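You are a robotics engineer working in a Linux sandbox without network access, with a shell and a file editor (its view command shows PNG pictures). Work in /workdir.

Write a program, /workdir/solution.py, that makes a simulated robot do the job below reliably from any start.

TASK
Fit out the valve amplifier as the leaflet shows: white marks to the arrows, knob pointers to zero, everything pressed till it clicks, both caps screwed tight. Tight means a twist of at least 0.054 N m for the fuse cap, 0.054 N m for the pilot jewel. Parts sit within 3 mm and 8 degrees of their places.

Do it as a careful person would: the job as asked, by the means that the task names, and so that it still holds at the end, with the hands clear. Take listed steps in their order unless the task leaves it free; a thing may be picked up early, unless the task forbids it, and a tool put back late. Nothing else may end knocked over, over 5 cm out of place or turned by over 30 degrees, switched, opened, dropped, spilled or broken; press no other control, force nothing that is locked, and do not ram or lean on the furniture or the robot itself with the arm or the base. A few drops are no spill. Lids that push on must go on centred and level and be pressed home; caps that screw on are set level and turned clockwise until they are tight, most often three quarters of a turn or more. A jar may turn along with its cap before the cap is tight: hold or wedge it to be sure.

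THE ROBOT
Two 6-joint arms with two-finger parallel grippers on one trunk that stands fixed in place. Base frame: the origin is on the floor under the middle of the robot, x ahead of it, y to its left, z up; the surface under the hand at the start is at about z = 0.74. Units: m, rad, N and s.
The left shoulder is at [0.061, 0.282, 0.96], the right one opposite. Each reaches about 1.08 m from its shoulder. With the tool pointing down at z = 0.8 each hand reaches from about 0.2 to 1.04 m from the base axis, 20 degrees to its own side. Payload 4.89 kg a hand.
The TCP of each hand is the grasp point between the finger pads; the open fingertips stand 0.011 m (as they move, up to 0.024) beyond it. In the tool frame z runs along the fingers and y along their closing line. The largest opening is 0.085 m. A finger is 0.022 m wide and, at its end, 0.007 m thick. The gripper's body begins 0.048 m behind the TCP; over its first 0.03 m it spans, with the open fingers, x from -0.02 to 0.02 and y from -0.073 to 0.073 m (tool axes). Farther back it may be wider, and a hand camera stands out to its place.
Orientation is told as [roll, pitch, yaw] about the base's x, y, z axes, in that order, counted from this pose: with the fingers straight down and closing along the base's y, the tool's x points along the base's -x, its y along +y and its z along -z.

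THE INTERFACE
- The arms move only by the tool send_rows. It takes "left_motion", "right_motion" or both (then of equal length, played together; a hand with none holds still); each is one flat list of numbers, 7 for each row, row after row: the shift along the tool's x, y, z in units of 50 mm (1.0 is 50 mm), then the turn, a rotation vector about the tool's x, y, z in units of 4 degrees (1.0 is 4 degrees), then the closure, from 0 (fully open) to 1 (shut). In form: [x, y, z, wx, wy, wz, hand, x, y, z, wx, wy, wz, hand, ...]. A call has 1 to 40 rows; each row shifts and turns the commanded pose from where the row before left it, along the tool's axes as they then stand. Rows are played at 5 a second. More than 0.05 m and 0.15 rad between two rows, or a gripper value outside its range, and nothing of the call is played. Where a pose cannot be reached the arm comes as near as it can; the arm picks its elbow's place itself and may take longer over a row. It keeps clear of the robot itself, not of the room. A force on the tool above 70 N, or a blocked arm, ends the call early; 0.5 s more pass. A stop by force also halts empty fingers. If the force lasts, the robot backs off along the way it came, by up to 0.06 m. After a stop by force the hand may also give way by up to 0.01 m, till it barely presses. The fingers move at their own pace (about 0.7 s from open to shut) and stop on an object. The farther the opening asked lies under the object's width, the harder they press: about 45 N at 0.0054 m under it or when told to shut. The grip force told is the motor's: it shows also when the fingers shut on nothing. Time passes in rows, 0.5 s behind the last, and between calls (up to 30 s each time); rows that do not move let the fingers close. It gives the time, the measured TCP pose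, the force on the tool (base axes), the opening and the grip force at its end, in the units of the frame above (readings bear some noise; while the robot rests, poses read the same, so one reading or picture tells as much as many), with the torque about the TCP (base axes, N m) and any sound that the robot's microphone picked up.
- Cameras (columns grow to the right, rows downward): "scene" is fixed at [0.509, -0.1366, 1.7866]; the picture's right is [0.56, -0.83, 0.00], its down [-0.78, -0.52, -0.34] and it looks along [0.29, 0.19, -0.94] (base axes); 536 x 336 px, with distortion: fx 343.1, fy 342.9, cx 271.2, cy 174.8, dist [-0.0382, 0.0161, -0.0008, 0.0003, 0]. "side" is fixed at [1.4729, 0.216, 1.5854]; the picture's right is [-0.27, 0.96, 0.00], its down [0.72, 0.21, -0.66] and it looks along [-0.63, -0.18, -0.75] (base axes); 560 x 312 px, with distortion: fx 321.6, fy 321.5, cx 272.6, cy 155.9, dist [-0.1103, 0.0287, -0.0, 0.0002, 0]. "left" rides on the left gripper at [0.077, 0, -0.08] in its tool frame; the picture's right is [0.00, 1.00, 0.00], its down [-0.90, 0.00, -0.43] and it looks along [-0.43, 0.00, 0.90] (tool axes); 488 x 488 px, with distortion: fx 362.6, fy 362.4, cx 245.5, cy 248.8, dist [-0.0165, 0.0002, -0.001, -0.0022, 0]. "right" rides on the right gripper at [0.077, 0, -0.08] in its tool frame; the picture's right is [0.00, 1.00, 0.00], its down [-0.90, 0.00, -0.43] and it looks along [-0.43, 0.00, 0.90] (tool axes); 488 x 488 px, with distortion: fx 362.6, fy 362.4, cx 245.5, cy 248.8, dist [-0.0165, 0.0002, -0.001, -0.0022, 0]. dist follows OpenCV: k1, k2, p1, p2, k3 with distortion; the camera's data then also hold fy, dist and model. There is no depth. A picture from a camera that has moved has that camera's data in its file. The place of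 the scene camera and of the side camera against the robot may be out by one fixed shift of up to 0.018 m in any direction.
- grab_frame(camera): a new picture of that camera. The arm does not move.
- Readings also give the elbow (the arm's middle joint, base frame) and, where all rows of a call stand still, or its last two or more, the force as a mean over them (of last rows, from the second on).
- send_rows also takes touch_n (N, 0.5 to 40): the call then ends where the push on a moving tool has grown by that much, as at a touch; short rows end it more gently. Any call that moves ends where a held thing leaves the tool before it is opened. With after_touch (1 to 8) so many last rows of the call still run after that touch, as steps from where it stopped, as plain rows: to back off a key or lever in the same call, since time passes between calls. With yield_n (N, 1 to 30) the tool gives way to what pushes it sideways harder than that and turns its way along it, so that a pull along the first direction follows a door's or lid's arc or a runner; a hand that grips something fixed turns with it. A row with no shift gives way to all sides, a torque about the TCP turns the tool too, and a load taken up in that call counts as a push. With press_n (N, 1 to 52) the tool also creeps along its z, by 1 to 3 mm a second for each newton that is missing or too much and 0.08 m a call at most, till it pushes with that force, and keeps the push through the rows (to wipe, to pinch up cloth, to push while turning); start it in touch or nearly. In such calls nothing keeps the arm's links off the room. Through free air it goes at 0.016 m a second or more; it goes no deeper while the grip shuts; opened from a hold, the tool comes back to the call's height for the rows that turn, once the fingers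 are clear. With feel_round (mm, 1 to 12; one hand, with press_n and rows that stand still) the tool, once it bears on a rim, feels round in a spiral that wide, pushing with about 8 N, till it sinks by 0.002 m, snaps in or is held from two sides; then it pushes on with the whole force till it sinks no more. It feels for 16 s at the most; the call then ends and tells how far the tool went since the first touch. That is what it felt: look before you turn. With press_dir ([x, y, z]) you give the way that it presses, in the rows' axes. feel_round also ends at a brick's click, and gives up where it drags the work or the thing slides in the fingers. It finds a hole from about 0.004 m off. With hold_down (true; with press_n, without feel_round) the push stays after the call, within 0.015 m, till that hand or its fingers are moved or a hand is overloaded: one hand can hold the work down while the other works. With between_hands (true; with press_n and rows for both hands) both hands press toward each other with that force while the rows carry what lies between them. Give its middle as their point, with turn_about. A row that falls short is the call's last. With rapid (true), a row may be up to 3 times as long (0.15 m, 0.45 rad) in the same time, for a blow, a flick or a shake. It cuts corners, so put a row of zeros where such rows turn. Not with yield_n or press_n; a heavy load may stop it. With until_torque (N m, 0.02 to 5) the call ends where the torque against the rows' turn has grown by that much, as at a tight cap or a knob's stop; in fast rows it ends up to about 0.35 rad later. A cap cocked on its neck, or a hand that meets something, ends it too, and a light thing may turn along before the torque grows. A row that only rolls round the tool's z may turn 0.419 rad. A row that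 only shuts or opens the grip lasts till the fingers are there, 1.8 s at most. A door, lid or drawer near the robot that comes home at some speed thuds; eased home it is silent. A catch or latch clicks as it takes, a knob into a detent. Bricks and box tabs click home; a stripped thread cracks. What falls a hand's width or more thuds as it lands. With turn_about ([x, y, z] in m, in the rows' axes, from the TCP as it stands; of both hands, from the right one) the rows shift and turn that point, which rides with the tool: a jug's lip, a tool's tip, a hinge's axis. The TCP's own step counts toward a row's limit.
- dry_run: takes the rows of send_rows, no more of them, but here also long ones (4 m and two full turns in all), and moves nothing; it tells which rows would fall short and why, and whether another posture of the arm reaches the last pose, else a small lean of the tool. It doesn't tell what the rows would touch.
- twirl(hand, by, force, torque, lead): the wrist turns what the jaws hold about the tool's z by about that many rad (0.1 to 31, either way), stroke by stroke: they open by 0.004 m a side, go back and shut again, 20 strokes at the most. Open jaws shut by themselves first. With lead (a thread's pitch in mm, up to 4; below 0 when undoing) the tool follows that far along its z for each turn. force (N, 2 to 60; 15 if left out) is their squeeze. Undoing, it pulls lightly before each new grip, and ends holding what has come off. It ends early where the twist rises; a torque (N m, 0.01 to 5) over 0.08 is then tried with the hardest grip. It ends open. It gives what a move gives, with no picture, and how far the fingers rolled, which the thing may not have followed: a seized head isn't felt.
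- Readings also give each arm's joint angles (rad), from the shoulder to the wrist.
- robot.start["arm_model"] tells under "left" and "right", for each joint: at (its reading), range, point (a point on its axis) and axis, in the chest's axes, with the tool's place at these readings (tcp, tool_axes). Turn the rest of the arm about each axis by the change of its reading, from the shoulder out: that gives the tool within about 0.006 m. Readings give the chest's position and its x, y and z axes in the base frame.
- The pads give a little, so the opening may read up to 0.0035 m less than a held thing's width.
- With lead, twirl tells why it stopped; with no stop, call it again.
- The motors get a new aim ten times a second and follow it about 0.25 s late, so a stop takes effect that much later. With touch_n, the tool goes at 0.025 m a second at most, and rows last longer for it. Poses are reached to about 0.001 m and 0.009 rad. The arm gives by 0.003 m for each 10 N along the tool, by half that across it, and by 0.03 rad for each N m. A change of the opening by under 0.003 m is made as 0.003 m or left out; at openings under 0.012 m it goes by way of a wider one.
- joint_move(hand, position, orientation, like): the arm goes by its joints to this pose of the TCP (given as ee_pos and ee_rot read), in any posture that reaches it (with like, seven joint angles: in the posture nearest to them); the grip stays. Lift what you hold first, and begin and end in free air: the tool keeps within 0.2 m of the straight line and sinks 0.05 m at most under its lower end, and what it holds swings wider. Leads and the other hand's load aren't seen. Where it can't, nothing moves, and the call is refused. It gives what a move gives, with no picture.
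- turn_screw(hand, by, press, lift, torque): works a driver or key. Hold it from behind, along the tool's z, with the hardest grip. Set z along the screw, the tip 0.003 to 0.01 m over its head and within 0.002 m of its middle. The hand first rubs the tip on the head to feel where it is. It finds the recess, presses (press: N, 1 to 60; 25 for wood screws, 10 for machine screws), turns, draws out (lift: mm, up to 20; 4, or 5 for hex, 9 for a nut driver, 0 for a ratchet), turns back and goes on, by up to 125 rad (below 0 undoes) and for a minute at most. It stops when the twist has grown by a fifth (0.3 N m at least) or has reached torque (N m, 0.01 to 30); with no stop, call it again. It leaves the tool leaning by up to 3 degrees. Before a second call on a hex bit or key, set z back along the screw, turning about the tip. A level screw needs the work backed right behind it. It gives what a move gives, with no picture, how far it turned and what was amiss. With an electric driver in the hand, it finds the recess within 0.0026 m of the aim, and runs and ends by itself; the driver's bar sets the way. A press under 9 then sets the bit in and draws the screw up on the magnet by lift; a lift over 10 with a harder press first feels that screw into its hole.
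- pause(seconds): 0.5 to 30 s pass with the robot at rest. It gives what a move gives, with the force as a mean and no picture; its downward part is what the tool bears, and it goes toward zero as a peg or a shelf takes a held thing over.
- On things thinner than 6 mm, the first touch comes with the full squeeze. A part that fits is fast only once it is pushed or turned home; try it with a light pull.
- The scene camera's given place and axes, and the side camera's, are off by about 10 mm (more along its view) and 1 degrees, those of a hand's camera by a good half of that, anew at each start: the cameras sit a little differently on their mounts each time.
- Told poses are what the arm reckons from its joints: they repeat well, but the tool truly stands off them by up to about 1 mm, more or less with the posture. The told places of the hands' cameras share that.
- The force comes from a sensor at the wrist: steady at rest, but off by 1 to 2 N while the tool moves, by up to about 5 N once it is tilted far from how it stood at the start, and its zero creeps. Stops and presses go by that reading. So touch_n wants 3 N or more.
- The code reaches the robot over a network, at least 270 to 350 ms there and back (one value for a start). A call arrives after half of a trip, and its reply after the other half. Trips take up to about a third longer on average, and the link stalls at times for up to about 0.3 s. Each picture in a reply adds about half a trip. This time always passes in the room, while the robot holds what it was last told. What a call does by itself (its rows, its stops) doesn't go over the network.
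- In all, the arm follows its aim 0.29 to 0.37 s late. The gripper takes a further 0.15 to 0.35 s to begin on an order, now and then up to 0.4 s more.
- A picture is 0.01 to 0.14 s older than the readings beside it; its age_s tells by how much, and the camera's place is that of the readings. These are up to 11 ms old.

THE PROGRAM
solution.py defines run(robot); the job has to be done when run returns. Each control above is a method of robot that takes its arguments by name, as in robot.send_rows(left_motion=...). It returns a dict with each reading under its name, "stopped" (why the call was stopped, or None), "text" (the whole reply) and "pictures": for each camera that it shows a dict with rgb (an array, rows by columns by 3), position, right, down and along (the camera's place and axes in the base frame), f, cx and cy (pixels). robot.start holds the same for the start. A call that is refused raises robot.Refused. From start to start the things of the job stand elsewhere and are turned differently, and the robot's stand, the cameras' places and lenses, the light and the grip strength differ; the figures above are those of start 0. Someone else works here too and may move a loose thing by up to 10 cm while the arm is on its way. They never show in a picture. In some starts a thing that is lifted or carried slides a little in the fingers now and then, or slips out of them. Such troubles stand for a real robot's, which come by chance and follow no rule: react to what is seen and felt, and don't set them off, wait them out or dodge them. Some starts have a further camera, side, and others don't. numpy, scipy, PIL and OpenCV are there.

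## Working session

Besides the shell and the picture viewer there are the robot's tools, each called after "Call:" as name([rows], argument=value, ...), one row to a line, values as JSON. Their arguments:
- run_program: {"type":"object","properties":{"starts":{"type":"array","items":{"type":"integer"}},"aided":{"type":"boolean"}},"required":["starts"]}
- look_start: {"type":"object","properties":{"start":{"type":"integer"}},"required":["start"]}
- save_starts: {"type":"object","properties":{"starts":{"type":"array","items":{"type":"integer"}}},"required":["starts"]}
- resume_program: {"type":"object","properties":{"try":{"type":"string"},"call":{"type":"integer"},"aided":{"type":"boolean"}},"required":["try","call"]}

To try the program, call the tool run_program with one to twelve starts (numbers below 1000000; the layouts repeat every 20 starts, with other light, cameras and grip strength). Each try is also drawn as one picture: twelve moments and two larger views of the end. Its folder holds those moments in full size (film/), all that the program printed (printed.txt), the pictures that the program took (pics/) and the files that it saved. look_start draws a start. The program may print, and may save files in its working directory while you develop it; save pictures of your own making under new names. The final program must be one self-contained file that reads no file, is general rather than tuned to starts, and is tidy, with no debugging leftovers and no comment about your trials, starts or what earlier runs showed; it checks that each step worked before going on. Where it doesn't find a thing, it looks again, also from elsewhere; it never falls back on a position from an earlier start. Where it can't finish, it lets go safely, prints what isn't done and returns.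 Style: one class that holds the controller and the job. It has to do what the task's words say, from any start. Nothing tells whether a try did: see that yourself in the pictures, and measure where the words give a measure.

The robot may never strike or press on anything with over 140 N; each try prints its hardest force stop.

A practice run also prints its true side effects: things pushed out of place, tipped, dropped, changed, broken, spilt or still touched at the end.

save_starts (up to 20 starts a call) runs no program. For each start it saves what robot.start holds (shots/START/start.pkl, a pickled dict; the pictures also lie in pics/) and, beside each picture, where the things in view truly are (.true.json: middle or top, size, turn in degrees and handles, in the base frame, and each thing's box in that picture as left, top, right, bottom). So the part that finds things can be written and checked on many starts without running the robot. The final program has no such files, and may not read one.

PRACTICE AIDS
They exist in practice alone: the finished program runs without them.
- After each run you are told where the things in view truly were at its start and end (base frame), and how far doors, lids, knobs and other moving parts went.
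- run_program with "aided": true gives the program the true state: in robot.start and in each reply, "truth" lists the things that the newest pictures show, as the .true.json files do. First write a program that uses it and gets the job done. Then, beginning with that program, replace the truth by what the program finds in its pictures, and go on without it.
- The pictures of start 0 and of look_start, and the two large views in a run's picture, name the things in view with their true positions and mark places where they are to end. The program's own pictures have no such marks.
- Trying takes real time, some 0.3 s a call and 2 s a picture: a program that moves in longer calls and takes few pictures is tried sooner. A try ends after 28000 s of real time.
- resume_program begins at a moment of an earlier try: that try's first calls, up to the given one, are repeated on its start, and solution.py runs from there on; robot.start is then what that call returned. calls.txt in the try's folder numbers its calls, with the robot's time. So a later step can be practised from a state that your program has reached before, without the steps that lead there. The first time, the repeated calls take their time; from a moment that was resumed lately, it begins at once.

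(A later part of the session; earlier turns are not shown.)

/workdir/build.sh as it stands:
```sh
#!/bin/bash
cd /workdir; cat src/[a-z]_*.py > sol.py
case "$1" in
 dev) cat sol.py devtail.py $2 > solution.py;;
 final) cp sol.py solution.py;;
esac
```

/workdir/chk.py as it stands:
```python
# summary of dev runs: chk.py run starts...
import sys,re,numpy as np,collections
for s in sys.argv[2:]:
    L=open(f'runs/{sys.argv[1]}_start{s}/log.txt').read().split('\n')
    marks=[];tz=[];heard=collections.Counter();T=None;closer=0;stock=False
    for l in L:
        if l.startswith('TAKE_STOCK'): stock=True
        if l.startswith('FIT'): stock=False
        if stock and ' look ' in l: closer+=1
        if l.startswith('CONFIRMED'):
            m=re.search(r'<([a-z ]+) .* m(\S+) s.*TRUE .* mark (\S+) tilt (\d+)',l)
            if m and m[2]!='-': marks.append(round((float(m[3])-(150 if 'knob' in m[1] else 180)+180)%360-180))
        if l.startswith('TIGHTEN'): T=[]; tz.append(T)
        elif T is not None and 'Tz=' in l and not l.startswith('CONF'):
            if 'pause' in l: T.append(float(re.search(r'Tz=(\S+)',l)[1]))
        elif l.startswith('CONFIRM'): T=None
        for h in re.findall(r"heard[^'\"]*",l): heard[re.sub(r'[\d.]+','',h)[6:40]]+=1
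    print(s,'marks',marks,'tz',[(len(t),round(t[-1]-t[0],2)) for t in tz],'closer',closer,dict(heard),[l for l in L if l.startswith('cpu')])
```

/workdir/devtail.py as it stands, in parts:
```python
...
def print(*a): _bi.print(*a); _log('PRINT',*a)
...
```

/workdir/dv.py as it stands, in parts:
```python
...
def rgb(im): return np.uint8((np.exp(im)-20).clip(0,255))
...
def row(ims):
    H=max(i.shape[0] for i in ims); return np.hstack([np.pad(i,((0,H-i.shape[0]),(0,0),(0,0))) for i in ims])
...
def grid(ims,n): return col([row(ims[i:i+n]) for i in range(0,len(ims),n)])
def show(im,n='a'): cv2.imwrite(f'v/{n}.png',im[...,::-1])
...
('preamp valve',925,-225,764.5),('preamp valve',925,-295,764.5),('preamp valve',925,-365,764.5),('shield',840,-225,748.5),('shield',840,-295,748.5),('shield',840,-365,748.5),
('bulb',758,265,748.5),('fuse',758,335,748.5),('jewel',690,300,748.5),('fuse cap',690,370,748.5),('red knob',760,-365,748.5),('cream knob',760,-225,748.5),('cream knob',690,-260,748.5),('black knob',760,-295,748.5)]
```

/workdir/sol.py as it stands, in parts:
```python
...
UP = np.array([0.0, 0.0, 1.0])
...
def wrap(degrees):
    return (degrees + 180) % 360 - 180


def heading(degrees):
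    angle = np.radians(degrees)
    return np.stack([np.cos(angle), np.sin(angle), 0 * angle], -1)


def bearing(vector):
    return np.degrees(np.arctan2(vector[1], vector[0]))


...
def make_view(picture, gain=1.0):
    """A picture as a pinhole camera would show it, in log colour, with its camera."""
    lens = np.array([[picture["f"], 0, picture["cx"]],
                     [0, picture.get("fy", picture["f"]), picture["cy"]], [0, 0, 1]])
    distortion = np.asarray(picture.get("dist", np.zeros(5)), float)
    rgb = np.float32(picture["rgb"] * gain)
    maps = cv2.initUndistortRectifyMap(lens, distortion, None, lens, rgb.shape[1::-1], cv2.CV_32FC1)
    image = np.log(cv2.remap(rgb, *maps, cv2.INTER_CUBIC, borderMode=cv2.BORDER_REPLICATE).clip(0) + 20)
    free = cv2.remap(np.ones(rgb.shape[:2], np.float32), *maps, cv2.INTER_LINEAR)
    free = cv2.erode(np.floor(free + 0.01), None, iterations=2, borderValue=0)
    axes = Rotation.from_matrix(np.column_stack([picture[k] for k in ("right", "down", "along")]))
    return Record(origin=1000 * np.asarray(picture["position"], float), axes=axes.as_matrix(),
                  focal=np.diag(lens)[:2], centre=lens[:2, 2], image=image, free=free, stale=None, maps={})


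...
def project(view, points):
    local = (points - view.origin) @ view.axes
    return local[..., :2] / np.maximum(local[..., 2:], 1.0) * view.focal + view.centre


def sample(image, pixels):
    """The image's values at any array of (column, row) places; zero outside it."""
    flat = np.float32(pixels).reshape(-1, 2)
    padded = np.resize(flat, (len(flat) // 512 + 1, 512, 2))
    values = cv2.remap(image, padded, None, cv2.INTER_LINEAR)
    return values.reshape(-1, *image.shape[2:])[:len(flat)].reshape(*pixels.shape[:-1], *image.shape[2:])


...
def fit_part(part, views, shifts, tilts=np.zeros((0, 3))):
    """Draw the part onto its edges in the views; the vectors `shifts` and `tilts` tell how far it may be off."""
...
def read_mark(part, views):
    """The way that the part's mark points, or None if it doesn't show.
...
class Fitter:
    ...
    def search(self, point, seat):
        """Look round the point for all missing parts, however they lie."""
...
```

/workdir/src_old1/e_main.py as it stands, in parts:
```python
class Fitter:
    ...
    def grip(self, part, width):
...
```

```bash
cd /workdir && cat > fin.py <<'EOF'
# plan views of what the truth lists leave out: fin.py run starts...
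from dv import *
import sys,glob,json
def load(f):
    c=json.load(open(f)); c['rgb']=cv2.imread(f[:-4]+'png')[...,::-1]; return make_view(c)
def plan(v,c,half=24,ppm=3.2):
    t=(np.arange(-half*ppm,half*ppm)+0.5)/ppm
    X=np.array(c,float)+np.stack(np.broadcast_arrays(-t[:,None],-t[None],0.),-1)
    return rgb(sample(v.image,project(v,X))).copy()
rows=[]
for s in sys.argv[2:]:
    fs=sorted(glob.glob(f'runs/{sys.argv[1]}_start{s}/pics/*_[lr]*.json'),key=lambda f:int(f.split('/')[-1].split('_')[0]))
    cams=[json.load(open(f)) for f in fs]; ims=[]; txt=[]
    for kind,y,z,top in (('bulb',120,797,30),('fuse',170,797,31),('cream knob',-60,799.6,21),('black knob',-120,799.6,21)):
        # the last picture taken with the fingers straight over this seat
        over=[i for i,c in enumerate(cams) if np.linalg.norm((np.array(c['position'])*1000+(80*np.array([.43,.9])-77*np.array([.9,-.43])*-1*0)@np.zeros((2,3))+ 77*(0.9*np.array(c['down'])+0.43*np.array(c['along']))+80*(-0.43*np.array(c['down'])+0.9*np.array(c['along']))-(769,y,0))[:2])<7]
        runs=[i for i in over if i+1 not in over]; i=runs[-1] if 'knob' in kind else runs[-2] if len(runs)>1 else runs[-1]
        v=load(fs[i]); p=Record(kind=kind,foot=np.array([769,y,z],float),axis=UP,sunk=0,mark=None)
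        fit=fit_part(p,[v],np.diag([3,3,0.2])); fit=fit_part(fit,[v],np.diag([3,3,0.2]))
        im=plan(v,fit.foot+(top if 'knob' in kind else 15)*UP)
        if 'knob' in kind:
            m=read_mark(fit,[v]); txt.append(f"{kind} {'-' if m is None else round(bearing(m))}")
            d=heading(150.); n=len(im)/2
            cv2.line(im,(int(n-d[1]*45),int(n-d[0]*45)),(int(n-d[1]*70),int(n-d[0]*70)),(255,0,255),1,cv2.LINE_AA)
        cv2.putText(im,f'{s} {kind}',(2,11),0,0.4,(255,0,255),1); ims.append(im)
    print(s,*txt); rows.append(row(ims))
show(grid(rows,2))
EOF
OMP_NUM_THREADS=1 python fin.py 025 312 313 314 315 316 317 318 319
```

```text
312 cream knob 149 black knob 149
313 cream knob 150 black knob 150
314 cream knob 150 black knob 148
315 cream knob 150 black knob 150
316 cream knob 148 black knob 149
317 cream knob 150 black knob 150
318 cream knob 152 black knob 149
319 cream knob 149 black knob 149
```

View /workdir/v/a.png

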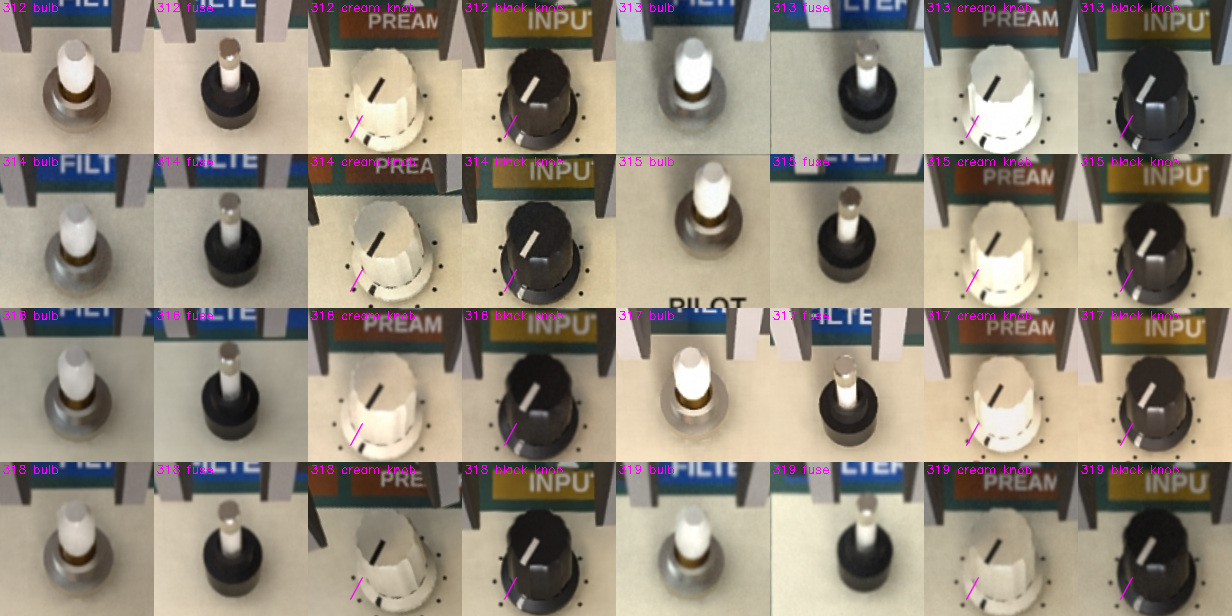

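```bash
cd /workdir && python chk.py 021 200 201 202 203 204 205 206 207 | cut -c1-130; echo; python chk.py 024 0 4 5 8 10 11 12 20 | cut -c1-130; grep -c "wrong way" runs/0{16,18,19,21,23,24,25}_*/printed.txt | grep -v ":0"; cat > t41.py <<'EOF'
import re,glob,numpy as np,collections
for runs in ('018','021','023','024'):
    E=collections.defaultdict(list)
    for f in glob.glob(f'runs/{runs}_*/log.txt'):
        for l in open(f):
            m=re.search(r'^(CHECKED|INSPECT|CONFIRMED) <([a-z ]+) \[[^\]]+\] ax\[([^\]]+)\] m([-\d.]+) s.*d\[([^\]]+)\] mark (\S+) tilt (\d+)',l)
            if m and m[4]!='-' and int(m[7])<4 and np.linalg.norm(np.array(m[5].split(),float))<5:
                e=(float(m[4])-float(m[6])+180)%360-180
                if abs(e)<30: E[m[1][:4],m[2].split()[0] if 'knob' not in m[2] else 'knob'].append(e)
    for t in ('CHEC','INSP','CONF'): print(runs,t,*[f"{k[1][:5]} {np.mean(v):+.1f}±{np.std(v):.1f}/{np.abs(v).max():.0f}" for k,v in sorted(E.items()) if k[0]==t])
EOF
python t41.py
```

```text
200 marks [-1, 0, -2, 0, 0, 0, 1, 1, 1, 0, 0, 0, 0] tz [(2, 0.11), (2, 0.11)] closer 6 {' snap': 17} ['cpu 82.739869945 MB 481']
201 marks [1, 1, 0, 0, 0, 0, 2, 0, 0, -1, 0, 0, 0] tz [(3, 0.24), (5, 0.25)] closer 6 {' snap': 17} ['cpu 82.099960665 MB 476']
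202 marks [-1, 1, -1, -1, -3, -1, 1, 1, 0, -1, 0, 0, 0] tz [(3, 0.16), (2, 0.11)] closer 6 {' snap': 17} ['cpu 171.129080642 MB 47
203 marks [0, 0, 0, 2, 1, 4, 1, 1, 0, -1, -1, -1, 2] tz [(3, 0.18), (2, 0.19)] closer 12 {' snap': 17} ['cpu 176.4697906 MB 506']
204 marks [1, 0, 1, 2, 0, 2, 2, -2, 0, 0, -1, -1, -1] tz [(3, 0.12), (3, 0.14)] closer 0 {' snap': 17} ['cpu 81.061703894 MB 427']
205 marks [1, 0, 0, 2, 1, 1, 0, -1, -1, 0, 0, 0, 2] tz [(3, 0.27), (2, 0.11)] closer 6 {' snap': 17} ['cpu 81.604398307 MB 474']
206 marks [2, -2, -2, -2, -1, -2, 1, 0, 0, 0, 0, 0, 0] tz [(3, 0.27), (3, 0.16)] closer 12 {' snap': 17} ['cpu 83.696590255 MB 494
207 marks [0, 0, 0, -1, -1, 0, 0, 2, 0, -1, 0, 0, 0] tz [(7, 0.26), (2, 0.13)] closer 6 {' snap': 17} ['cpu 81.977793739 MB 479']

0 marks [0, -1, 0, 1, 1, 0, 0, 1, 0] tz [] closer 6 {' snap': 13, ' thud': 1} ['cpu 500.931426256 MB 502']
4 marks [1, 0, 0, -5, 0, 0, 1, 0, 0] tz [] closer 6 {' snap': 10} ['cpu 468.160465535 MB 537']
5 marks [1, 0, 1, 2, 0, 3, 1, -1, 0, 0, 0, 0] tz [(3, 0.18), (2, 0.21)] closer 6 {' snap': 17, ' pop': 1} ['cpu 287.687267969 MB 5
8 marks [0, -2, 0, -1, -2, 0, 1, 2, 2, -1, -1, -1, -1] tz [(3, 0.32), (2, 0.31)] closer 6 {' snap': 17} ['cpu 187.907362743 MB 508
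10 marks [0, 0, 0, 1, 0, 1, 1, 0, 1, 0, 0, 0, 0] tz [(3, 0.25), (2, 0.19)] closer 6 {' snap': 17} ['cpu 221.380908664 MB 504']
11 marks [0, 0, 0, 0, -1, 0, 2, 2, 1, -1] tz [(3, 0.25), (3, 0.19)] closer 6 {' snap': 14, ' thud': 1} ['cpu 375.466499542 MB 520'
12 marks [0, 0, 0, 2, -1, 2, 2, -3, 1, 0, 0, 0, 2] tz [(6, 0.11), (4, 0.25)] closer 6 {' snap': 17, ' thud': 1} ['cpu 186.05301193
20 marks [0, 1, -1, 2, 0, 0, 1, 2, 2, 0, 0, 0, 0] tz [(3, 0.17), (5, 0.28)] closer 6 {' thud': 2, ' snap': 18, ' pop': 1} ['cpu 20
runs/016_start100/printed.txt:1
runs/016_start101/printed.txt:1
runs/016_start109/printed.txt:1
runs/024_start20/printed.txt:1
runs/024_start5/printed.txt:1
runs/025_start312/printed.txt:1
runs/025_start319/printed.txt:1
018 CHEC can -0.6±0.6/2 input +0.1±0.2/0 knob +0.1±0.4/1 power +0.5±1.0/4 pream +0.1±0.5/1 recti +0.8±0.6/2
018 INSP can -0.2±1.3/3 input -0.6±1.2/2 knob -0.0±0.5/1 power +0.4±1.5/4 pream -0.5±0.8/2 recti +0.3±0.5/1
018 CONF can -0.2±0.3/1 input -0.1±0.4/1 knob +0.3±0.4/1 power +0.3±0.5/1 pream -0.7±0.7/2 recti +0.2±0.4/1
021 CHEC can -0.3±0.7/2 input +0.1±0.3/1 knob +0.1±0.4/1 power +0.3±0.5/2 pream -0.0±0.5/1 recti +0.6±0.5/2
021 INSP can -0.1±1.2/3 input -0.4±1.6/2 knob +0.3±0.6/2 power -0.3±1.1/3 pream -0.5±0.9/2 recti +0.5±1.1/2
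021 CONF can +0.0±0.3/1 input -0.2±0.5/1 knob +0.1±0.4/1 power +0.5±0.5/1 pream -0.6±0.8/3 recti +0.1±1.2/2
023 CHEC can -0.2±0.7/2 input +0.6±1.0/4 knob +0.2±0.2/1 power +0.3±0.5/1 pream -0.3±0.5/2 recti +1.2±0.9/3
023 INSP can +0.1±1.3/3 input +0.2±1.2/2 knob +0.3±0.4/1 power -0.0±0.6/1 pream -0.9±1.0/3 recti +0.5±0.5/1
023 CONF can +0.2±0.7/1 input +0.1±0.4/1 knob +0.1±0.3/1 power +0.3±0.5/1 pream -0.7±0.9/2 recti +0.1±0.6/1
024 CHEC can -0.5±0.7/2 input +0.1±0.5/1 knob +0.4±0.4/2 power +0.3±0.7/2 pream -0.4±1.5/8 recti +0.7±0.7/2
024 INSP can -0.2±1.2/3 input +0.2±4.7/12 knob +0.4±0.4/1 power +0.3±1.0/3 pream -0.8±1.3/3 recti +0.0±1.0/3
024 CONF can -0.1±0.5/1 input +0.2±0.8/2 knob +0.3±0.4/1 power +0.4±0.5/1 pream -0.6±0.7/2 recti +0.3±0.7/1
```

```bash
cd /workdir && grep -h "^INSPECT <input" runs/024_*/log.txt | cut -c1-150; grep -B22 "wrong way" runs/024_start5/log.txt | cut -c1-190; grep -n "^FIT\|look" runs/024_start20/log.txt | head -0
```

```text
INSPECT <input transformer [ 837.5 -129.9  830.2] ax[  0.4   0.  100. ] m180.0 s0.37> tool [14.5  0.1 40.4] TRUE input tra d[-0.6 -0.1 -1.2] mark -179
INSPECT <input transformer [ 836.5 -129.6  830.8] ax[  0.1  -0.2 100. ] m179.1 s0.38> tool [14.9  0.  40.3] TRUE input tra d[ 0.5 -0.3  0.2] mark -180
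INSPECT <input transformer [ 835.8 -129.3  831.1] ax[  0.5  -0.1 100. ] m178.8 s0.41> tool [14.8  0.2 40.7] TRUE input tra d[ 0.1 -0.7 -0.1] mark 179.
INSPECT <input transformer [ 836.8 -130.   830. ] ax[ -0.2   0.2 100. ] m177.6 s0.35> tool [14.1  0.1 40.3] TRUE input tra d[ 0.2 -0.  -0. ] mark -180
INSPECT <input transformer [923.8 265.5 783.5] ax[ -0.4   0.2 100. ] m-99.8 s0.18> tool [21.2 -0.2 44.8] TRUE input tra d[ 0.3 -0.5 -0.5] mark -88.0 t
INSPECT <input transformer [ 835.9 -130.7  830.3] ax[  1.  -0. 100.] m-173.8 s0.32> tool [14.9 -0.2 40.3] TRUE input tra d[-0.1 -0.3 -0.3] mark -179.0
INSPECT <input transformer [ 835.8 -129.8  830.6] ax[ -0.3   0.  100. ] m-179.8 s0.30> tool [15.  -0.2 40.4] TRUE input tra d[ 0.2 -0.2 -0.6] mark 175
INSPECT <input transformer [ 838.  -129.3  832. ] ax[ -0.4   0.3 100. ] m179.0 s0.36> tool [14.8  0.2 40.4] TRUE input tra d[-1.  -0.8 -1. ] mark -179
INSPECT <input transformer [839.2 334.6 784.2] ax[  0.5   0.3 100. ] m- s0.37> tool [27.8  0.  38.8] TRUE input tra d[-0.3  0.3 -0.2] mark -20.0 tilt 
INSPECT <input transformer [839.4 334.8 784.8] ax[  0.    0.3 100. ] m- s0.37> tool [27.8  0.  38.8] TRUE input tra d[-0.4  0.1  0.2] mark -20.0 tilt 
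INSPECT <input transformer [839.  335.5 784.7] ax[ -0.3   0.  100. ] m- s0.37> tool [27.8  0.  38.8] TRUE input tra d[ 0.1 -0.5  0.3] mark -19.0 tilt 
INSPECT <input transformer [ 836.7 -129.9  829.1] ax[  0.6  -0.7 100. ] m-175.6 s0.29> tool [15.8 -0.4 41. ] TRUE input tra d[-0.8 -0.   0.9] mark 179
INSPECT <input transformer [ 837.  -129.8  829.8] ax[  0.5  -0.6 100. ] m179.7 s0.33> tool [15.6 -0.3 40.9] TRUE input tra d[-0.1 -0.1  0.3] mark 175.
INSPECT <input transformer [ 838.1 -129.6  833.2] ax[ -0.1  -0.8 100. ] m178.2 s0.38> tool [14.4  0.4 41. ] TRUE input tra d[-2.1 -0.3 -2.2] mark -180
INSPECT <input transformer [ 836.6 -130.4  831.4] ax[  0.1  -0.4 100. ] m-178.2 s0.39> tool [15.3 -0.1 40.4] TRUE input tra d[-0.6 -0.5  0.6] mark -18
  1024 t=2256 r send_1  p=[ 690.8 -260.   814.7] r=[ 0.1  0.4 -9.8] F=[0.5 0.3 0.4] Tz=0.0 w=35.1 
  1025 t=2258 r send_4 {'touch_n': 6} p=[ 690.8 -259.9  779.9] r=[ 0.1  0.3 -9.7] F=[0.8 0.5 0.2] Tz=0.0 w=35.1 
  1026 look right
CHECKED <cream knob [ 691.6 -260.1  748.8] ax[  0.   0. 100.] m137.3 s0.30> TRUE input tra d[145.4 130.1  67.7] mark 152.0 tilt 0
  1027 t=2261 r send_1  p=[ 690.8 -259.9  779.9] r=[ 0.1  0.3 -9.7] F=[0.6 0.7 0.2] Tz=0.0 w=21.6 
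  1028 t=2262 r send_2  p=[ 690.8 -260.4  804.5] r=[ 0.1  0.3 -9.7] F=[ 1.3 -0.1 -0.8] Tz=-0.02 w=21.6 
HOVER <cream knob [769.1 -60.  801. ] ax[  0.   0. 100.] m150.0 s0.00>
  1029 t=2264 r send_2  p=[ 690.8 -260.3  851.2] r=[ 0.1  0.3 -9.7] F=[ 0.1  0.6 -0.7] Tz=-0.02 w=21.6 
  1030 t=2266 r send_5  p=[727.7 -60.3 851. ] r=[0.1 0.6 2.8] F=[0.7 0.3 0.4] Tz=0.0 w=21.6 
  1031 t=2267 r send_1  p=[767.8 -60.5 851.1] r=[0.1 0.6 2.8] F=[ 0.8 -0.1 -0.3] Tz=-0.02 w=21.6 
  1032 look right
INSPECT <cream knob [767.9 -60.5 820. ] ax[  0.5  -0.1 100. ] m150.0 s0.37> tool [-0.4 -0.1 31.1] TRUE red point d[  1.1 120.5 -20.5] mark 150.0 tilt 0
  1033 t=2269 r send_1  p=[767.8 -60.5 851.3] r=[0.1 0.6 2.8] F=[ 0.9 -0.2 -0.6] Tz=-0.03 w=21.6 
  1034 t=2270 r send_1  p=[769.2 -59.9 851.4] r=[0.2 0.1 2.8] F=[-0.1  0.1  0. ] Tz=0.0 w=21.6 
  1035 t=2273 r send_9 {'touch_n': 3} p=[769.2 -59.7 832.6] r=[0.2 0.1 2.8] F=[-0.2 -0.5  1.3] Tz=-0.01 w=20.3 ['stopped in row 9 (right hand): the force on the tool changed by as much as wa
  1036 t=2276 r send_8 {'press_n': 22} p=[769.6 -59.9 831.3] r=[ 0.2 -0.1  3. ] F=[-5.3 -2.2 21.7] Tz=0.13 w=20.3 ['heard: snap']
RELEASE
  1037 t=2277 r send_4 {'press_n': 1} p=[769.6 -59.9 831.3] r=[0.2 0.1 3. ] F=[0.5 0.3 0.8] Tz=0.14 w=20.3 
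  1038 t=2279 r send_1  p=[769.6 -59.9 831.3] r=[0.2 0.1 3. ] F=[0.2 0.4 0.7] Tz=0.0 w=29.6 
  1039 t=2281 r send_3  p=[769.1 -59.9 860.9] r=[0.2 0.  3. ] F=[ 0.4 -0.4 -1.1] Tz=-0.02 w=29.6 
CONFIRM <cream knob [769.1 -60.  801. ] ax[  0.   0. 100.] m150.0 s0.00>
  1040 look right
PRINT Setback: the mark of the cream knob points the wrong way.
```

```bash
cd /workdir && cat > t42.py <<'EOF'
# error of the mark carried from the grip, against the in-hand reading
import re,glob,numpy as np,collections
from sol import *
def vec(s): return np.array(s.split(),float)
out=collections.defaultdict(list)
for f in sorted(glob.glob('runs/01[89]_*/log.txt')+glob.glob('runs/02[134]_*/log.txt')):
    pose=chk=grip=None
    for l in open(f):
        m=re.search(r'^\s+(\d+) t=.*p=\[([^\]]+)\] r=\[([^\]]+)\]',l)
        if m:
            pose=Rotation.from_euler('xyz',vec(m[3]),degrees=True).as_matrix()
            if chk is not None and grip is None: grip=pose
        m=re.search(r'^(CHECKED|INSPECT) <([a-z ]+) \[[^\]]+\] ax\[([^\]]+)\] m(\S+) s.*d\[([^\]]+)\] mark (\S+) tilt (\d+)',l)
        if l.startswith('TAKE '): chk=None
        if not m or m[4]=='-' or np.linalg.norm(vec(m[5]))>6 or int(m[7])>4: continue
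        if m[1]=='CHECKED': chk=float(m[4]); grip=None
        elif chk is not None:
            prior=bearing(pose@grip.T@heading(chk)); t=float(m[6]); chk=None
            out[m[2].split()[0] if 'knob' not in m[2] else 'knob'].append((wrap(prior-t),wrap(float(m[4])-t)))
for k,v in out.items():
    v=np.array(v); v=v[abs(v).max(1)<40]; r=lambda e:f'{e.mean():+.1f}±{e.std():.1f}/{abs(e).max():.1f}'
    print(k,len(v),'prior',r(v[:,0]),'read',r(v[:,1]),'mean',r(v.mean(1)),[tuple(x.round().tolist()) for x in v if abs(x).max()>3.2])
EOF
python t42.py
```

```text
power 83 prior +0.5±1.4/7.4 read +0.0±0.9/4.2 mean +0.3±1.0/4.2 [(-4.0, -0.0), (4.0, 4.0), (3.0, 3.0), (7.0, 0.0), (7.0, -0.0), (-4.0, 0.0)]
rectifier 38 prior +0.1±1.1/5.3 read +0.3±0.6/1.5 mean +0.2±0.8/3.4 [(-5.0, -1.0), (3.0, 1.0)]
input 38 prior +0.1±0.8/3.9 read -0.1±1.8/5.4 mean -0.0±1.1/3.5 [(4.0, 0.0), (-0.0, 5.0), (2.0, 5.0)]
can 72 prior -0.0±0.9/4.5 read -0.1±1.2/2.9 mean -0.0±0.9/3.0 [(4.0, -0.0), (4.0, 2.0)]
preamp 106 prior -0.2±1.3/8.1 read -0.6±0.9/2.7 mean -0.4±0.8/3.7 [(4.0, -1.0), (4.0, -0.0), (-8.0, 1.0), (7.0, -1.0)]
knob 43 prior -0.4±3.6/17.2 read +0.3±0.5/1.5 mean -0.0±1.9/8.7 [(-17.0, -0.0), (-16.0, -0.0)]
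```

Call:
run_program(starts=[400,401,402,403,404,405,406,407])

```text
start 400: the program ran to its end; ended at 1310 s after 651 calls; force stops 0; side effects: none; picture: runs/026_start400/film.png
truly, at the start (base frame, m): mains fuse middle [0.758, 0.335, 0.765], turned -90.0 degrees; rectifier valve middle [0.925, 0.405, 0.802], turned -75.0 degrees; power valve middle [0.925, 0.265, 0.802], turned -75.0 degrees; power valve middle [0.925, 0.335, 0.802], turned -89.0 degrees; can capacitor middle [0.84, 0.265, 0.787], turned -101.0 degrees; can capacitor middle [0.84, 0.405, 0.787], turned -112.0 degrees; input transformer middle [0.84, 0.335, 0.78], turned -96.0 degrees; preamp valve middle [0.925, -0.225, 0.791], turned -95.0 degrees; preamp valve middle [0.925, -0.295, 0.791], turned -113.0 degrees; preamp valve middle [0.925, -0.365, 0.791], turned -113.0 degrees; valve shield middle [0.84, -0.225, 0.791], turned -90.0 degrees; valve shield middle [0.84, -0.295, 0.791], turned -90.0 degrees; valve shield middle [0.84, -0.365, 0.791], turned -90.0 degrees; pilot bulb middle [0.758, 0.265, 0.763], turned -90.0 degrees; fuse cap middle [0.69, 0.37, 0.762], turned -90.0 degrees; pilot jewel middle [0.69, 0.3, 0.764], turned -90.0 degrees
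truly, at the end (base frame, m): rectifier valve middle [0.918, 0.075, 0.849], turned -91.0 degrees; power valve middle [0.917, -0.05, 0.849], turned -90.0 degrees; power valve middle [0.918, 0.012, 0.849], turned -91.0 degrees; can capacitor middle [0.837, 0.11, 0.834], turned -89.0 degrees; can capacitor middle [0.837, 0.17, 0.833], turned -90.0 degrees; input transformer middle [0.837, -0.13, 0.827], turned -91.0 degrees; preamp valve middle [0.838, 0.05, 0.837], turned -87.0 degrees; preamp valve middle [0.837, -0.01, 0.837], turned -89.0 degrees; preamp valve middle [0.837, -0.07, 0.837], turned -89.0 degrees; valve shield middle [0.837, 0.05, 0.84], turned -90.0 degrees; valve shield middle [0.837, -0.01, 0.84], turned -90.0 degrees; valve shield middle [0.837, -0.07, 0.84], turned -90.0 degrees; fuse cap middle [0.769, 0.17, 0.821], turned -90.0 degrees; pilot jewel middle [0.769, 0.12, 0.817], turned -84.0 degrees; red pointer knob middle [0.769, 0.06, 0.81], turned -90.0 degrees; cream pointer knob middle [0.769, 0.0, 0.81], turned -89.0 degrees
Setback: the jewel is no longer where it was.
The amplifier is fitted out.

start 401: the program ran to its end; ended at 1300 s after 634 calls; force stops 0; side effects: none; picture: runs/026_start401/film.png
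truly, at the start (base frame, m): mains fuse middle [0.758, 0.335, 0.765], turned -90.0 degrees; rectifier valve middle [0.925, 0.405, 0.802], turned -75.0 degrees; power valve middle [0.925, 0.265, 0.802], turned -75.0 degrees; power valve middle [0.925, 0.335, 0.802], turned -89.0 degrees; can capacitor middle [0.84, 0.265, 0.787], turned -101.0 degrees; can capacitor middle [0.84, 0.405, 0.787], turned -112.0 degrees; input transformer middle [0.84, 0.335, 0.78], turned -96.0 degrees; preamp valve middle [0.925, -0.225, 0.791], turned -95.0 degrees; preamp valve middle [0.925, -0.295, 0.791], turned -113.0 degrees; preamp valve middle [0.925, -0.365, 0.791], turned -113.0 degrees; valve shield middle [0.84, -0.225, 0.791], turned -90.0 degrees; valve shield middle [0.84, -0.295, 0.791], turned -90.0 degrees; valve shield middle [0.84, -0.365, 0.791], turned -90.0 degrees; pilot bulb middle [0.758, 0.265, 0.763], turned -90.0 degrees; fuse cap middle [0.69, 0.37, 0.762], turned -90.0 degrees; pilot jewel middle [0.69, 0.3, 0.764], turned -90.0 degrees
truly, at the end (base frame, m): rectifier valve middle [0.917, 0.075, 0.849], turned -91.0 degrees; power valve middle [0.917, -0.05, 0.849], turned -92.0 degrees; power valve middle [0.917, 0.012, 0.849], turned -89.0 degrees; can capacitor middle [0.837, 0.11, 0.833], turned -91.0 degrees; can capacitor middle [0.837, 0.17, 0.833], turned -91.0 degrees; input transformer middle [0.837, -0.13, 0.827], turned -92.0 degrees; preamp valve middle [0.837, 0.05, 0.837], turned -89.0 degrees; preamp valve middle [0.837, -0.01, 0.837], turned -89.0 degrees; preamp valve middle [0.837, -0.07, 0.837], turned -88.0 degrees; valve shield middle [0.837, 0.05, 0.84], turned -90.0 degrees; valve shield middle [0.837, -0.01, 0.84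], turned -91.0 degrees; valve shield middle [0.837, -0.07, 0.84], turned -90.0 degrees; fuse cap middle [0.769, 0.17, 0.821], turned -90.0 degrees; pilot jewel middle [0.769, 0.12, 0.817], turned -90.0 degrees; red pointer knob middle [0.769, 0.06, 0.81], turned -90.0 degrees; cream pointer knob middle [0.769, 0.0, 0.81], turned -90.0 degrees
Setback: the cream knob is no longer where it was.
The amplifier is fitted out.

start 402: the program ran to its end; ended at 1287 s after 611 calls; force stops 0; side effects: none; picture: runs/026_start402/film.png
truly, at the start (base frame, m): mains fuse middle [0.758, 0.335, 0.765], turned -90.0 degrees; rectifier valve middle [0.925, 0.405, 0.802], turned -75.0 degrees; power valve middle [0.925, 0.265, 0.802], turned -75.0 degrees; power valve middle [0.925, 0.335, 0.802], turned -89.0 degrees; can capacitor middle [0.84, 0.265, 0.787], turned -101.0 degrees; can capacitor middle [0.84, 0.405, 0.787], turned -112.0 degrees; input transformer middle [0.84, 0.335, 0.78], turned -96.0 degrees; preamp valve middle [0.925, -0.225, 0.791], turned -95.0 degrees; preamp valve middle [0.925, -0.295, 0.791], turned -113.0 degrees; preamp valve middle [0.925, -0.365, 0.791], turned -113.0 degrees; valve shield middle [0.84, -0.225, 0.791], turned -90.0 degrees; valve shield middle [0.84, -0.295, 0.791], turned -90.0 degrees; valve shield middle [0.84, -0.365, 0.791], turned -90.0 degrees; pilot bulb middle [0.758, 0.265, 0.763], turned -90.0 degrees; fuse cap middle [0.69, 0.37, 0.762], turned -90.0 degrees; pilot jewel middle [0.69, 0.3, 0.764], turned -90.0 degrees
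truly, at the end (base frame, m): rectifier valve middle [0.917, 0.075, 0.848], turned -90.0 degrees; power valve middle [0.917, -0.05, 0.848], turned -90.0 degrees; power valve middle [0.917, 0.012, 0.848], turned -91.0 degrees; can capacitor middle [0.837, 0.11, 0.833], turned -91.0 degrees; can capacitor middle [0.838, 0.17, 0.833], turned -89.0 degrees; input transformer middle [0.837, -0.13, 0.827], turned -88.0 degrees; preamp valve middle [0.838, 0.05, 0.837], turned -90.0 degrees; preamp valve middle [0.837, -0.01, 0.837], turned -89.0 degrees; preamp valve middle [0.838, -0.07, 0.837], turned -93.0 degrees; valve shield middle [0.837, 0.05, 0.84], turned -90.0 degrees; valve shield middle [0.837, -0.01, 0.84], turned -90.0 degrees; valve shield middle [0.837, -0.07, 0.84], turned -90.0 degrees; fuse cap middle [0.769, 0.17, 0.821], turned -88.0 degrees; pilot jewel middle [0.769, 0.12, 0.817], turned -90.0 degrees; red pointer knob middle [0.769, 0.06, 0.81], turned -90.0 degrees; cream pointer knob middle [0.769, 0.0, 0.81], turned -90.0 degrees
The amplifier is fitted out.

start 403: the program ran to its end; ended at 1280 s after 602 calls; force stops 0; side effects: none; picture: runs/026_start403/film.png
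truly, at the start (base frame, m): mains fuse middle [0.758, 0.335, 0.765], turned -90.0 degrees; rectifier valve middle [0.925, 0.405, 0.802], turned -75.0 degrees; power valve middle [0.925, 0.265, 0.802], turned -75.0 degrees; power valve middle [0.925, 0.335, 0.802], turned -89.0 degrees; can capacitor middle [0.84, 0.265, 0.787], turned -101.0 degrees; can capacitor middle [0.84, 0.405, 0.787], turned -112.0 degrees; input transformer middle [0.84, 0.335, 0.78], turned -96.0 degrees; preamp valve middle [0.925, -0.225, 0.791], turned -95.0 degrees; preamp valve middle [0.925, -0.295, 0.791], turned -113.0 degrees; preamp valve middle [0.925, -0.365, 0.791], turned -113.0 degrees; valve shield middle [0.84, -0.225, 0.791], turned -90.0 degrees; valve shield middle [0.84, -0.295, 0.791], turned -90.0 degrees; valve shield middle [0.84, -0.365, 0.791], turned -90.0 degrees; pilot bulb middle [0.758, 0.265, 0.763], turned -90.0 degrees; fuse cap middle [0.69, 0.37, 0.762], turned -90.0 degrees; pilot jewel middle [0.69, 0.3, 0.764], turned -90.0 degrees
truly, at the end (base frame, m): rectifier valve middle [0.918, 0.075, 0.849], turned -90.0 degrees; power valve middle [0.917, -0.05, 0.848], turned -91.0 degrees; power valve middle [0.917, 0.012, 0.848], turned -92.0 degrees; can capacitor middle [0.837, 0.11, 0.834], turned -91.0 degrees; can capacitor middle [0.837, 0.17, 0.834], turned -91.0 degrees; input transformer middle [0.837, -0.13, 0.827], turned -92.0 degrees; preamp valve middle [0.838, 0.05, 0.837], turned -89.0 degrees; preamp valve middle [0.838, -0.01, 0.837], turned -88.0 degrees; preamp valve middle [0.837, -0.07, 0.837], turned -88.0 degrees; valve shield middle [0.837, 0.05, 0.84], turned -90.0 degrees; valve shield middle [0.837, -0.01, 0.84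], turned -90.0 degrees; valve shield middle [0.837, -0.07, 0.84], turned -90.0 degrees; fuse cap middle [0.769, 0.17, 0.821], turned -90.0 degrees; pilot jewel middle [0.769, 0.12, 0.817], turned -91.0 degrees; red pointer knob middle [0.769, 0.06, 0.81], turned -90.0 degrees; cream pointer knob middle [0.769, 0.0, 0.81], turned -91.0 degrees
The amplifier is fitted out.

start 404: the program ran to its end; ended at 1315 s after 610 calls; force stops 0; side effects: none; picture: runs/026_start404/film.png
truly, at the start (base frame, m): mains fuse middle [0.758, 0.335, 0.765], turned -90.0 degrees; rectifier valve middle [0.925, 0.405, 0.802], turned -75.0 degrees; power valve middle [0.925, 0.265, 0.802], turned -75.0 degrees; power valve middle [0.925, 0.335, 0.802], turned -89.0 degrees; can capacitor middle [0.84, 0.265, 0.787], turned -101.0 degrees; can capacitor middle [0.84, 0.405, 0.787], turned -112.0 degrees; input transformer middle [0.84, 0.335, 0.78], turned -96.0 degrees; preamp valve middle [0.925, -0.225, 0.791], turned -95.0 degrees; preamp valve middle [0.925, -0.295, 0.791], turned -113.0 degrees; preamp valve middle [0.925, -0.365, 0.791], turned -113.0 degrees; valve shield middle [0.84, -0.225, 0.791], turned -90.0 degrees; valve shield middle [0.84, -0.295, 0.791], turned -90.0 degrees; valve shield middle [0.84, -0.365, 0.791], turned -90.0 degrees; pilot bulb middle [0.758, 0.265, 0.763], turned -90.0 degrees; fuse cap middle [0.69, 0.37, 0.762], turned -90.0 degrees; pilot jewel middle [0.69, 0.3, 0.764], turned -90.0 degrees
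truly, at the end (base frame, m): rectifier valve middle [0.917, 0.075, 0.849], turned -90.0 degrees; power valve middle [0.917, -0.05, 0.848], turned -90.0 degrees; power valve middle [0.917, 0.012, 0.848], turned -90.0 degrees; can capacitor middle [0.836, 0.11, 0.833], turned -90.0 degrees; can capacitor middle [0.836, 0.17, 0.833], turned -89.0 degrees; input transformer middle [0.837, -0.13, 0.827], turned -90.0 degrees; preamp valve middle [0.837, 0.05, 0.837], turned -89.0 degrees; preamp valve middle [0.837, -0.01, 0.837], turned -89.0 degrees; preamp valve middle [0.838, -0.07, 0.837], turned -89.0 degrees; valve shield middle [0.837, 0.05, 0.84], turned -91.0 degrees; valve shield middle [0.837, -0.01, 0.84], turned -91.0 degrees; valve shield middle [0.837, -0.07, 0.84], turned -90.0 degrees; fuse cap middle [0.769, 0.17, 0.821], turned -89.0 degrees; pilot jewel middle [0.769, 0.12, 0.817], turned -105.0 degrees; red pointer knob middle [0.769, 0.06, 0.81], turned -91.0 degrees; cream pointer knob middle [0.769, 0.0, 0.81], turned -90.0 degrees
The amplifier is fitted out.

start 405: the program ran to its end; ended at 1471 s after 705 calls; force stops 0; side effects: none; picture: runs/026_start405/film.png
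truly, at the start (base frame, m): mains fuse middle [0.758, 0.335, 0.765], turned -90.0 degrees; rectifier valve middle [0.925, 0.405, 0.802], turned -75.0 degrees; power valve middle [0.925, 0.265, 0.802], turned -75.0 degrees; power valve middle [0.925, 0.335, 0.802], turned -89.0 degrees; can capacitor middle [0.84, 0.265, 0.787], turned -101.0 degrees; can capacitor middle [0.84, 0.405, 0.787], turned -112.0 degrees; input transformer middle [0.84, 0.335, 0.78], turned -96.0 degrees; preamp valve middle [0.925, -0.225, 0.791], turned -95.0 degrees; preamp valve middle [0.925, -0.295, 0.791], turned -113.0 degrees; preamp valve middle [0.925, -0.365, 0.791], turned -113.0 degrees; valve shield middle [0.84, -0.225, 0.791], turned -90.0 degrees; valve shield middle [0.84, -0.295, 0.791], turned -90.0 degrees; valve shield middle [0.84, -0.365, 0.791], turned -90.0 degrees; pilot bulb middle [0.758, 0.265, 0.763], turned -90.0 degrees; fuse cap middle [0.69, 0.37, 0.762], turned -90.0 degrees; pilot jewel middle [0.69, 0.3, 0.764], turned -90.0 degrees
truly, at the end (base frame, m): rectifier valve middle [0.917, 0.075, 0.848], turned -90.0 degrees; power valve middle [0.918, -0.05, 0.849], turned -90.0 degrees; power valve middle [0.918, 0.012, 0.849], turned -88.0 degrees; can capacitor middle [0.838, 0.11, 0.833], turned -91.0 degrees; can capacitor middle [0.837, 0.17, 0.833], turned -90.0 degrees; input transformer middle [0.837, -0.13, 0.827], turned -92.0 degrees; preamp valve middle [0.837, 0.05, 0.837], turned -88.0 degrees; preamp valve middle [0.838, -0.01, 0.837], turned -88.0 degrees; preamp valve middle [0.837, -0.07, 0.837], turned -87.0 degrees; valve shield middle [0.837, 0.05, 0.84], turned -92.0 degrees; valve shield middle [0.837, -0.01, 0.84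], turned -91.0 degrees; valve shield middle [0.837, -0.07, 0.84], turned -90.0 degrees; fuse cap middle [0.769, 0.17, 0.821], turned -104.0 degrees; pilot jewel middle [0.769, 0.12, 0.817], turned -90.0 degrees; red pointer knob middle [0.769, 0.06, 0.81], turned -90.0 degrees; cream pointer knob middle [0.769, 0.0, 0.81], turned -90.0 degrees
Setback: the mark of the preamp valve points the wrong way.
Setback: the cream knob is no longer where it was.
The amplifier is fitted out.

start 406: the program ran to its end; ended at 1443 s after 680 calls; force stops 0; side effects: none; picture: runs/026_start406/film.png
truly, at the start (base frame, m): mains fuse middle [0.758, 0.335, 0.765], turned -90.0 degrees; rectifier valve middle [0.925, 0.405, 0.802], turned -75.0 degrees; power valve middle [0.925, 0.265, 0.802], turned -75.0 degrees; power valve middle [0.925, 0.335, 0.802], turned -89.0 degrees; can capacitor middle [0.84, 0.265, 0.787], turned -101.0 degrees; can capacitor middle [0.84, 0.405, 0.787], turned -112.0 degrees; input transformer middle [0.84, 0.335, 0.78], turned -96.0 degrees; preamp valve middle [0.925, -0.225, 0.791], turned -95.0 degrees; preamp valve middle [0.925, -0.295, 0.791], turned -113.0 degrees; preamp valve middle [0.925, -0.365, 0.791], turned -113.0 degrees; valve shield middle [0.84, -0.225, 0.791], turned -90.0 degrees; valve shield middle [0.84, -0.295, 0.791], turned -90.0 degrees; valve shield middle [0.84, -0.365, 0.791], turned -90.0 degrees; pilot bulb middle [0.758, 0.265, 0.763], turned -90.0 degrees; fuse cap middle [0.69, 0.37, 0.762], turned -90.0 degrees; pilot jewel middle [0.69, 0.3, 0.764], turned -90.0 degrees
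truly, at the end (base frame, m): rectifier valve middle [0.917, 0.075, 0.848], turned -90.0 degrees; power valve middle [0.917, -0.05, 0.849], turned -92.0 degrees; power valve middle [0.915, 0.012, 0.849], turned -94.0 degrees; can capacitor middle [0.837, 0.11, 0.834], turned -86.0 degrees; can capacitor middle [0.837, 0.17, 0.834], turned -87.0 degrees; input transformer middle [0.837, -0.13, 0.827], turned -88.0 degrees; preamp valve middle [0.837, 0.05, 0.837], turned -89.0 degrees; preamp valve middle [0.837, -0.01, 0.837], turned -88.0 degrees; preamp valve middle [0.837, -0.07, 0.837], turned -88.0 degrees; valve shield middle [0.837, 0.05, 0.84], turned -90.0 degrees; valve shield middle [0.837, -0.01, 0.84], turned -90.0 degrees; valve shield middle [0.837, -0.07, 0.84], turned -91.0 degrees; fuse cap middle [0.769, 0.17, 0.821], turned -90.0 degrees; pilot jewel middle [0.769, 0.12, 0.817], turned -90.0 degrees; red pointer knob middle [0.769, 0.06, 0.81], turned -90.0 degrees; cream pointer knob middle [0.769, 0.0, 0.81], turned -91.0 degrees
Setback: the red knob is no longer where it was.
The amplifier is fitted out.

start 407: the program ran to its end; ended at 1314 s after 606 calls; force stops 0; side effects: none; picture: runs/026_start407/film.png
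truly, at the start (base frame, m): mains fuse middle [0.758, 0.335, 0.765], turned -90.0 degrees; rectifier valve middle [0.925, 0.405, 0.802], turned -75.0 degrees; power valve middle [0.925, 0.265, 0.802], turned -75.0 degrees; power valve middle [0.925, 0.335, 0.802], turned -89.0 degrees; can capacitor middle [0.84, 0.265, 0.787], turned -101.0 degrees; can capacitor middle [0.84, 0.405, 0.787], turned -112.0 degrees; input transformer middle [0.84, 0.335, 0.78], turned -96.0 degrees; preamp valve middle [0.925, -0.225, 0.791], turned -95.0 degrees; preamp valve middle [0.925, -0.295, 0.791], turned -113.0 degrees; preamp valve middle [0.925, -0.365, 0.791], turned -113.0 degrees; valve shield middle [0.84, -0.225, 0.791], turned -90.0 degrees; valve shield middle [0.84, -0.295, 0.791], turned -90.0 degrees; valve shield middle [0.84, -0.365, 0.791], turned -90.0 degrees; pilot bulb middle [0.758, 0.265, 0.763], turned -90.0 degrees; fuse cap middle [0.69, 0.37, 0.762], turned -90.0 degrees; pilot jewel middle [0.69, 0.3, 0.764], turned -90.0 degrees
truly, at the end (base frame, m): rectifier valve middle [0.917, 0.075, 0.848], turned -91.0 degrees; power valve middle [0.918, -0.05, 0.848], turned -90.0 degrees; power valve middle [0.917, 0.012, 0.848], turned -91.0 degrees; can capacitor middle [0.837, 0.11, 0.834], turned -91.0 degrees; can capacitor middle [0.837, 0.17, 0.833], turned -91.0 degrees; input transformer middle [0.837, -0.13, 0.827], turned -91.0 degrees; preamp valve middle [0.838, 0.05, 0.837], turned -90.0 degrees; preamp valve middle [0.837, -0.01, 0.837], turned -89.0 degrees; preamp valve middle [0.838, -0.07, 0.837], turned -89.0 degrees; valve shield middle [0.837, 0.05, 0.84], turned -90.0 degrees; valve shield middle [0.837, -0.01, 0.84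], turned -90.0 degrees; valve shield middle [0.837, -0.07, 0.84], turned -90.0 degrees; pilot bulb middle [0.769, 0.12, 0.812], turned -91.0 degrees; fuse cap middle [0.769, 0.17, 0.821], turned -105.0 degrees; pilot jewel middle [0.769, 0.12, 0.817], turned -90.0 degrees; red pointer knob middle [0.769, 0.06, 0.81], turned -90.0 degrees
The amplifier is fitted out.
```

```bash
cd /workdir && cp solution.py final_v1.py && OMP_NUM_THREADS=1 python fin.py 026 400 401 402 403 404 405 406 407 && ./build.sh dev
```

```text
400 cream knob 151 black knob 150
401 cream knob 150 black knob 150
402 cream knob 149 black knob 150
403 cream knob 149 black knob 149
404 cream knob 126 black knob 149
405 cream knob 150 black knob 149
406 cream knob 128 black knob 150
407 cream knob 150 black knob 149
```

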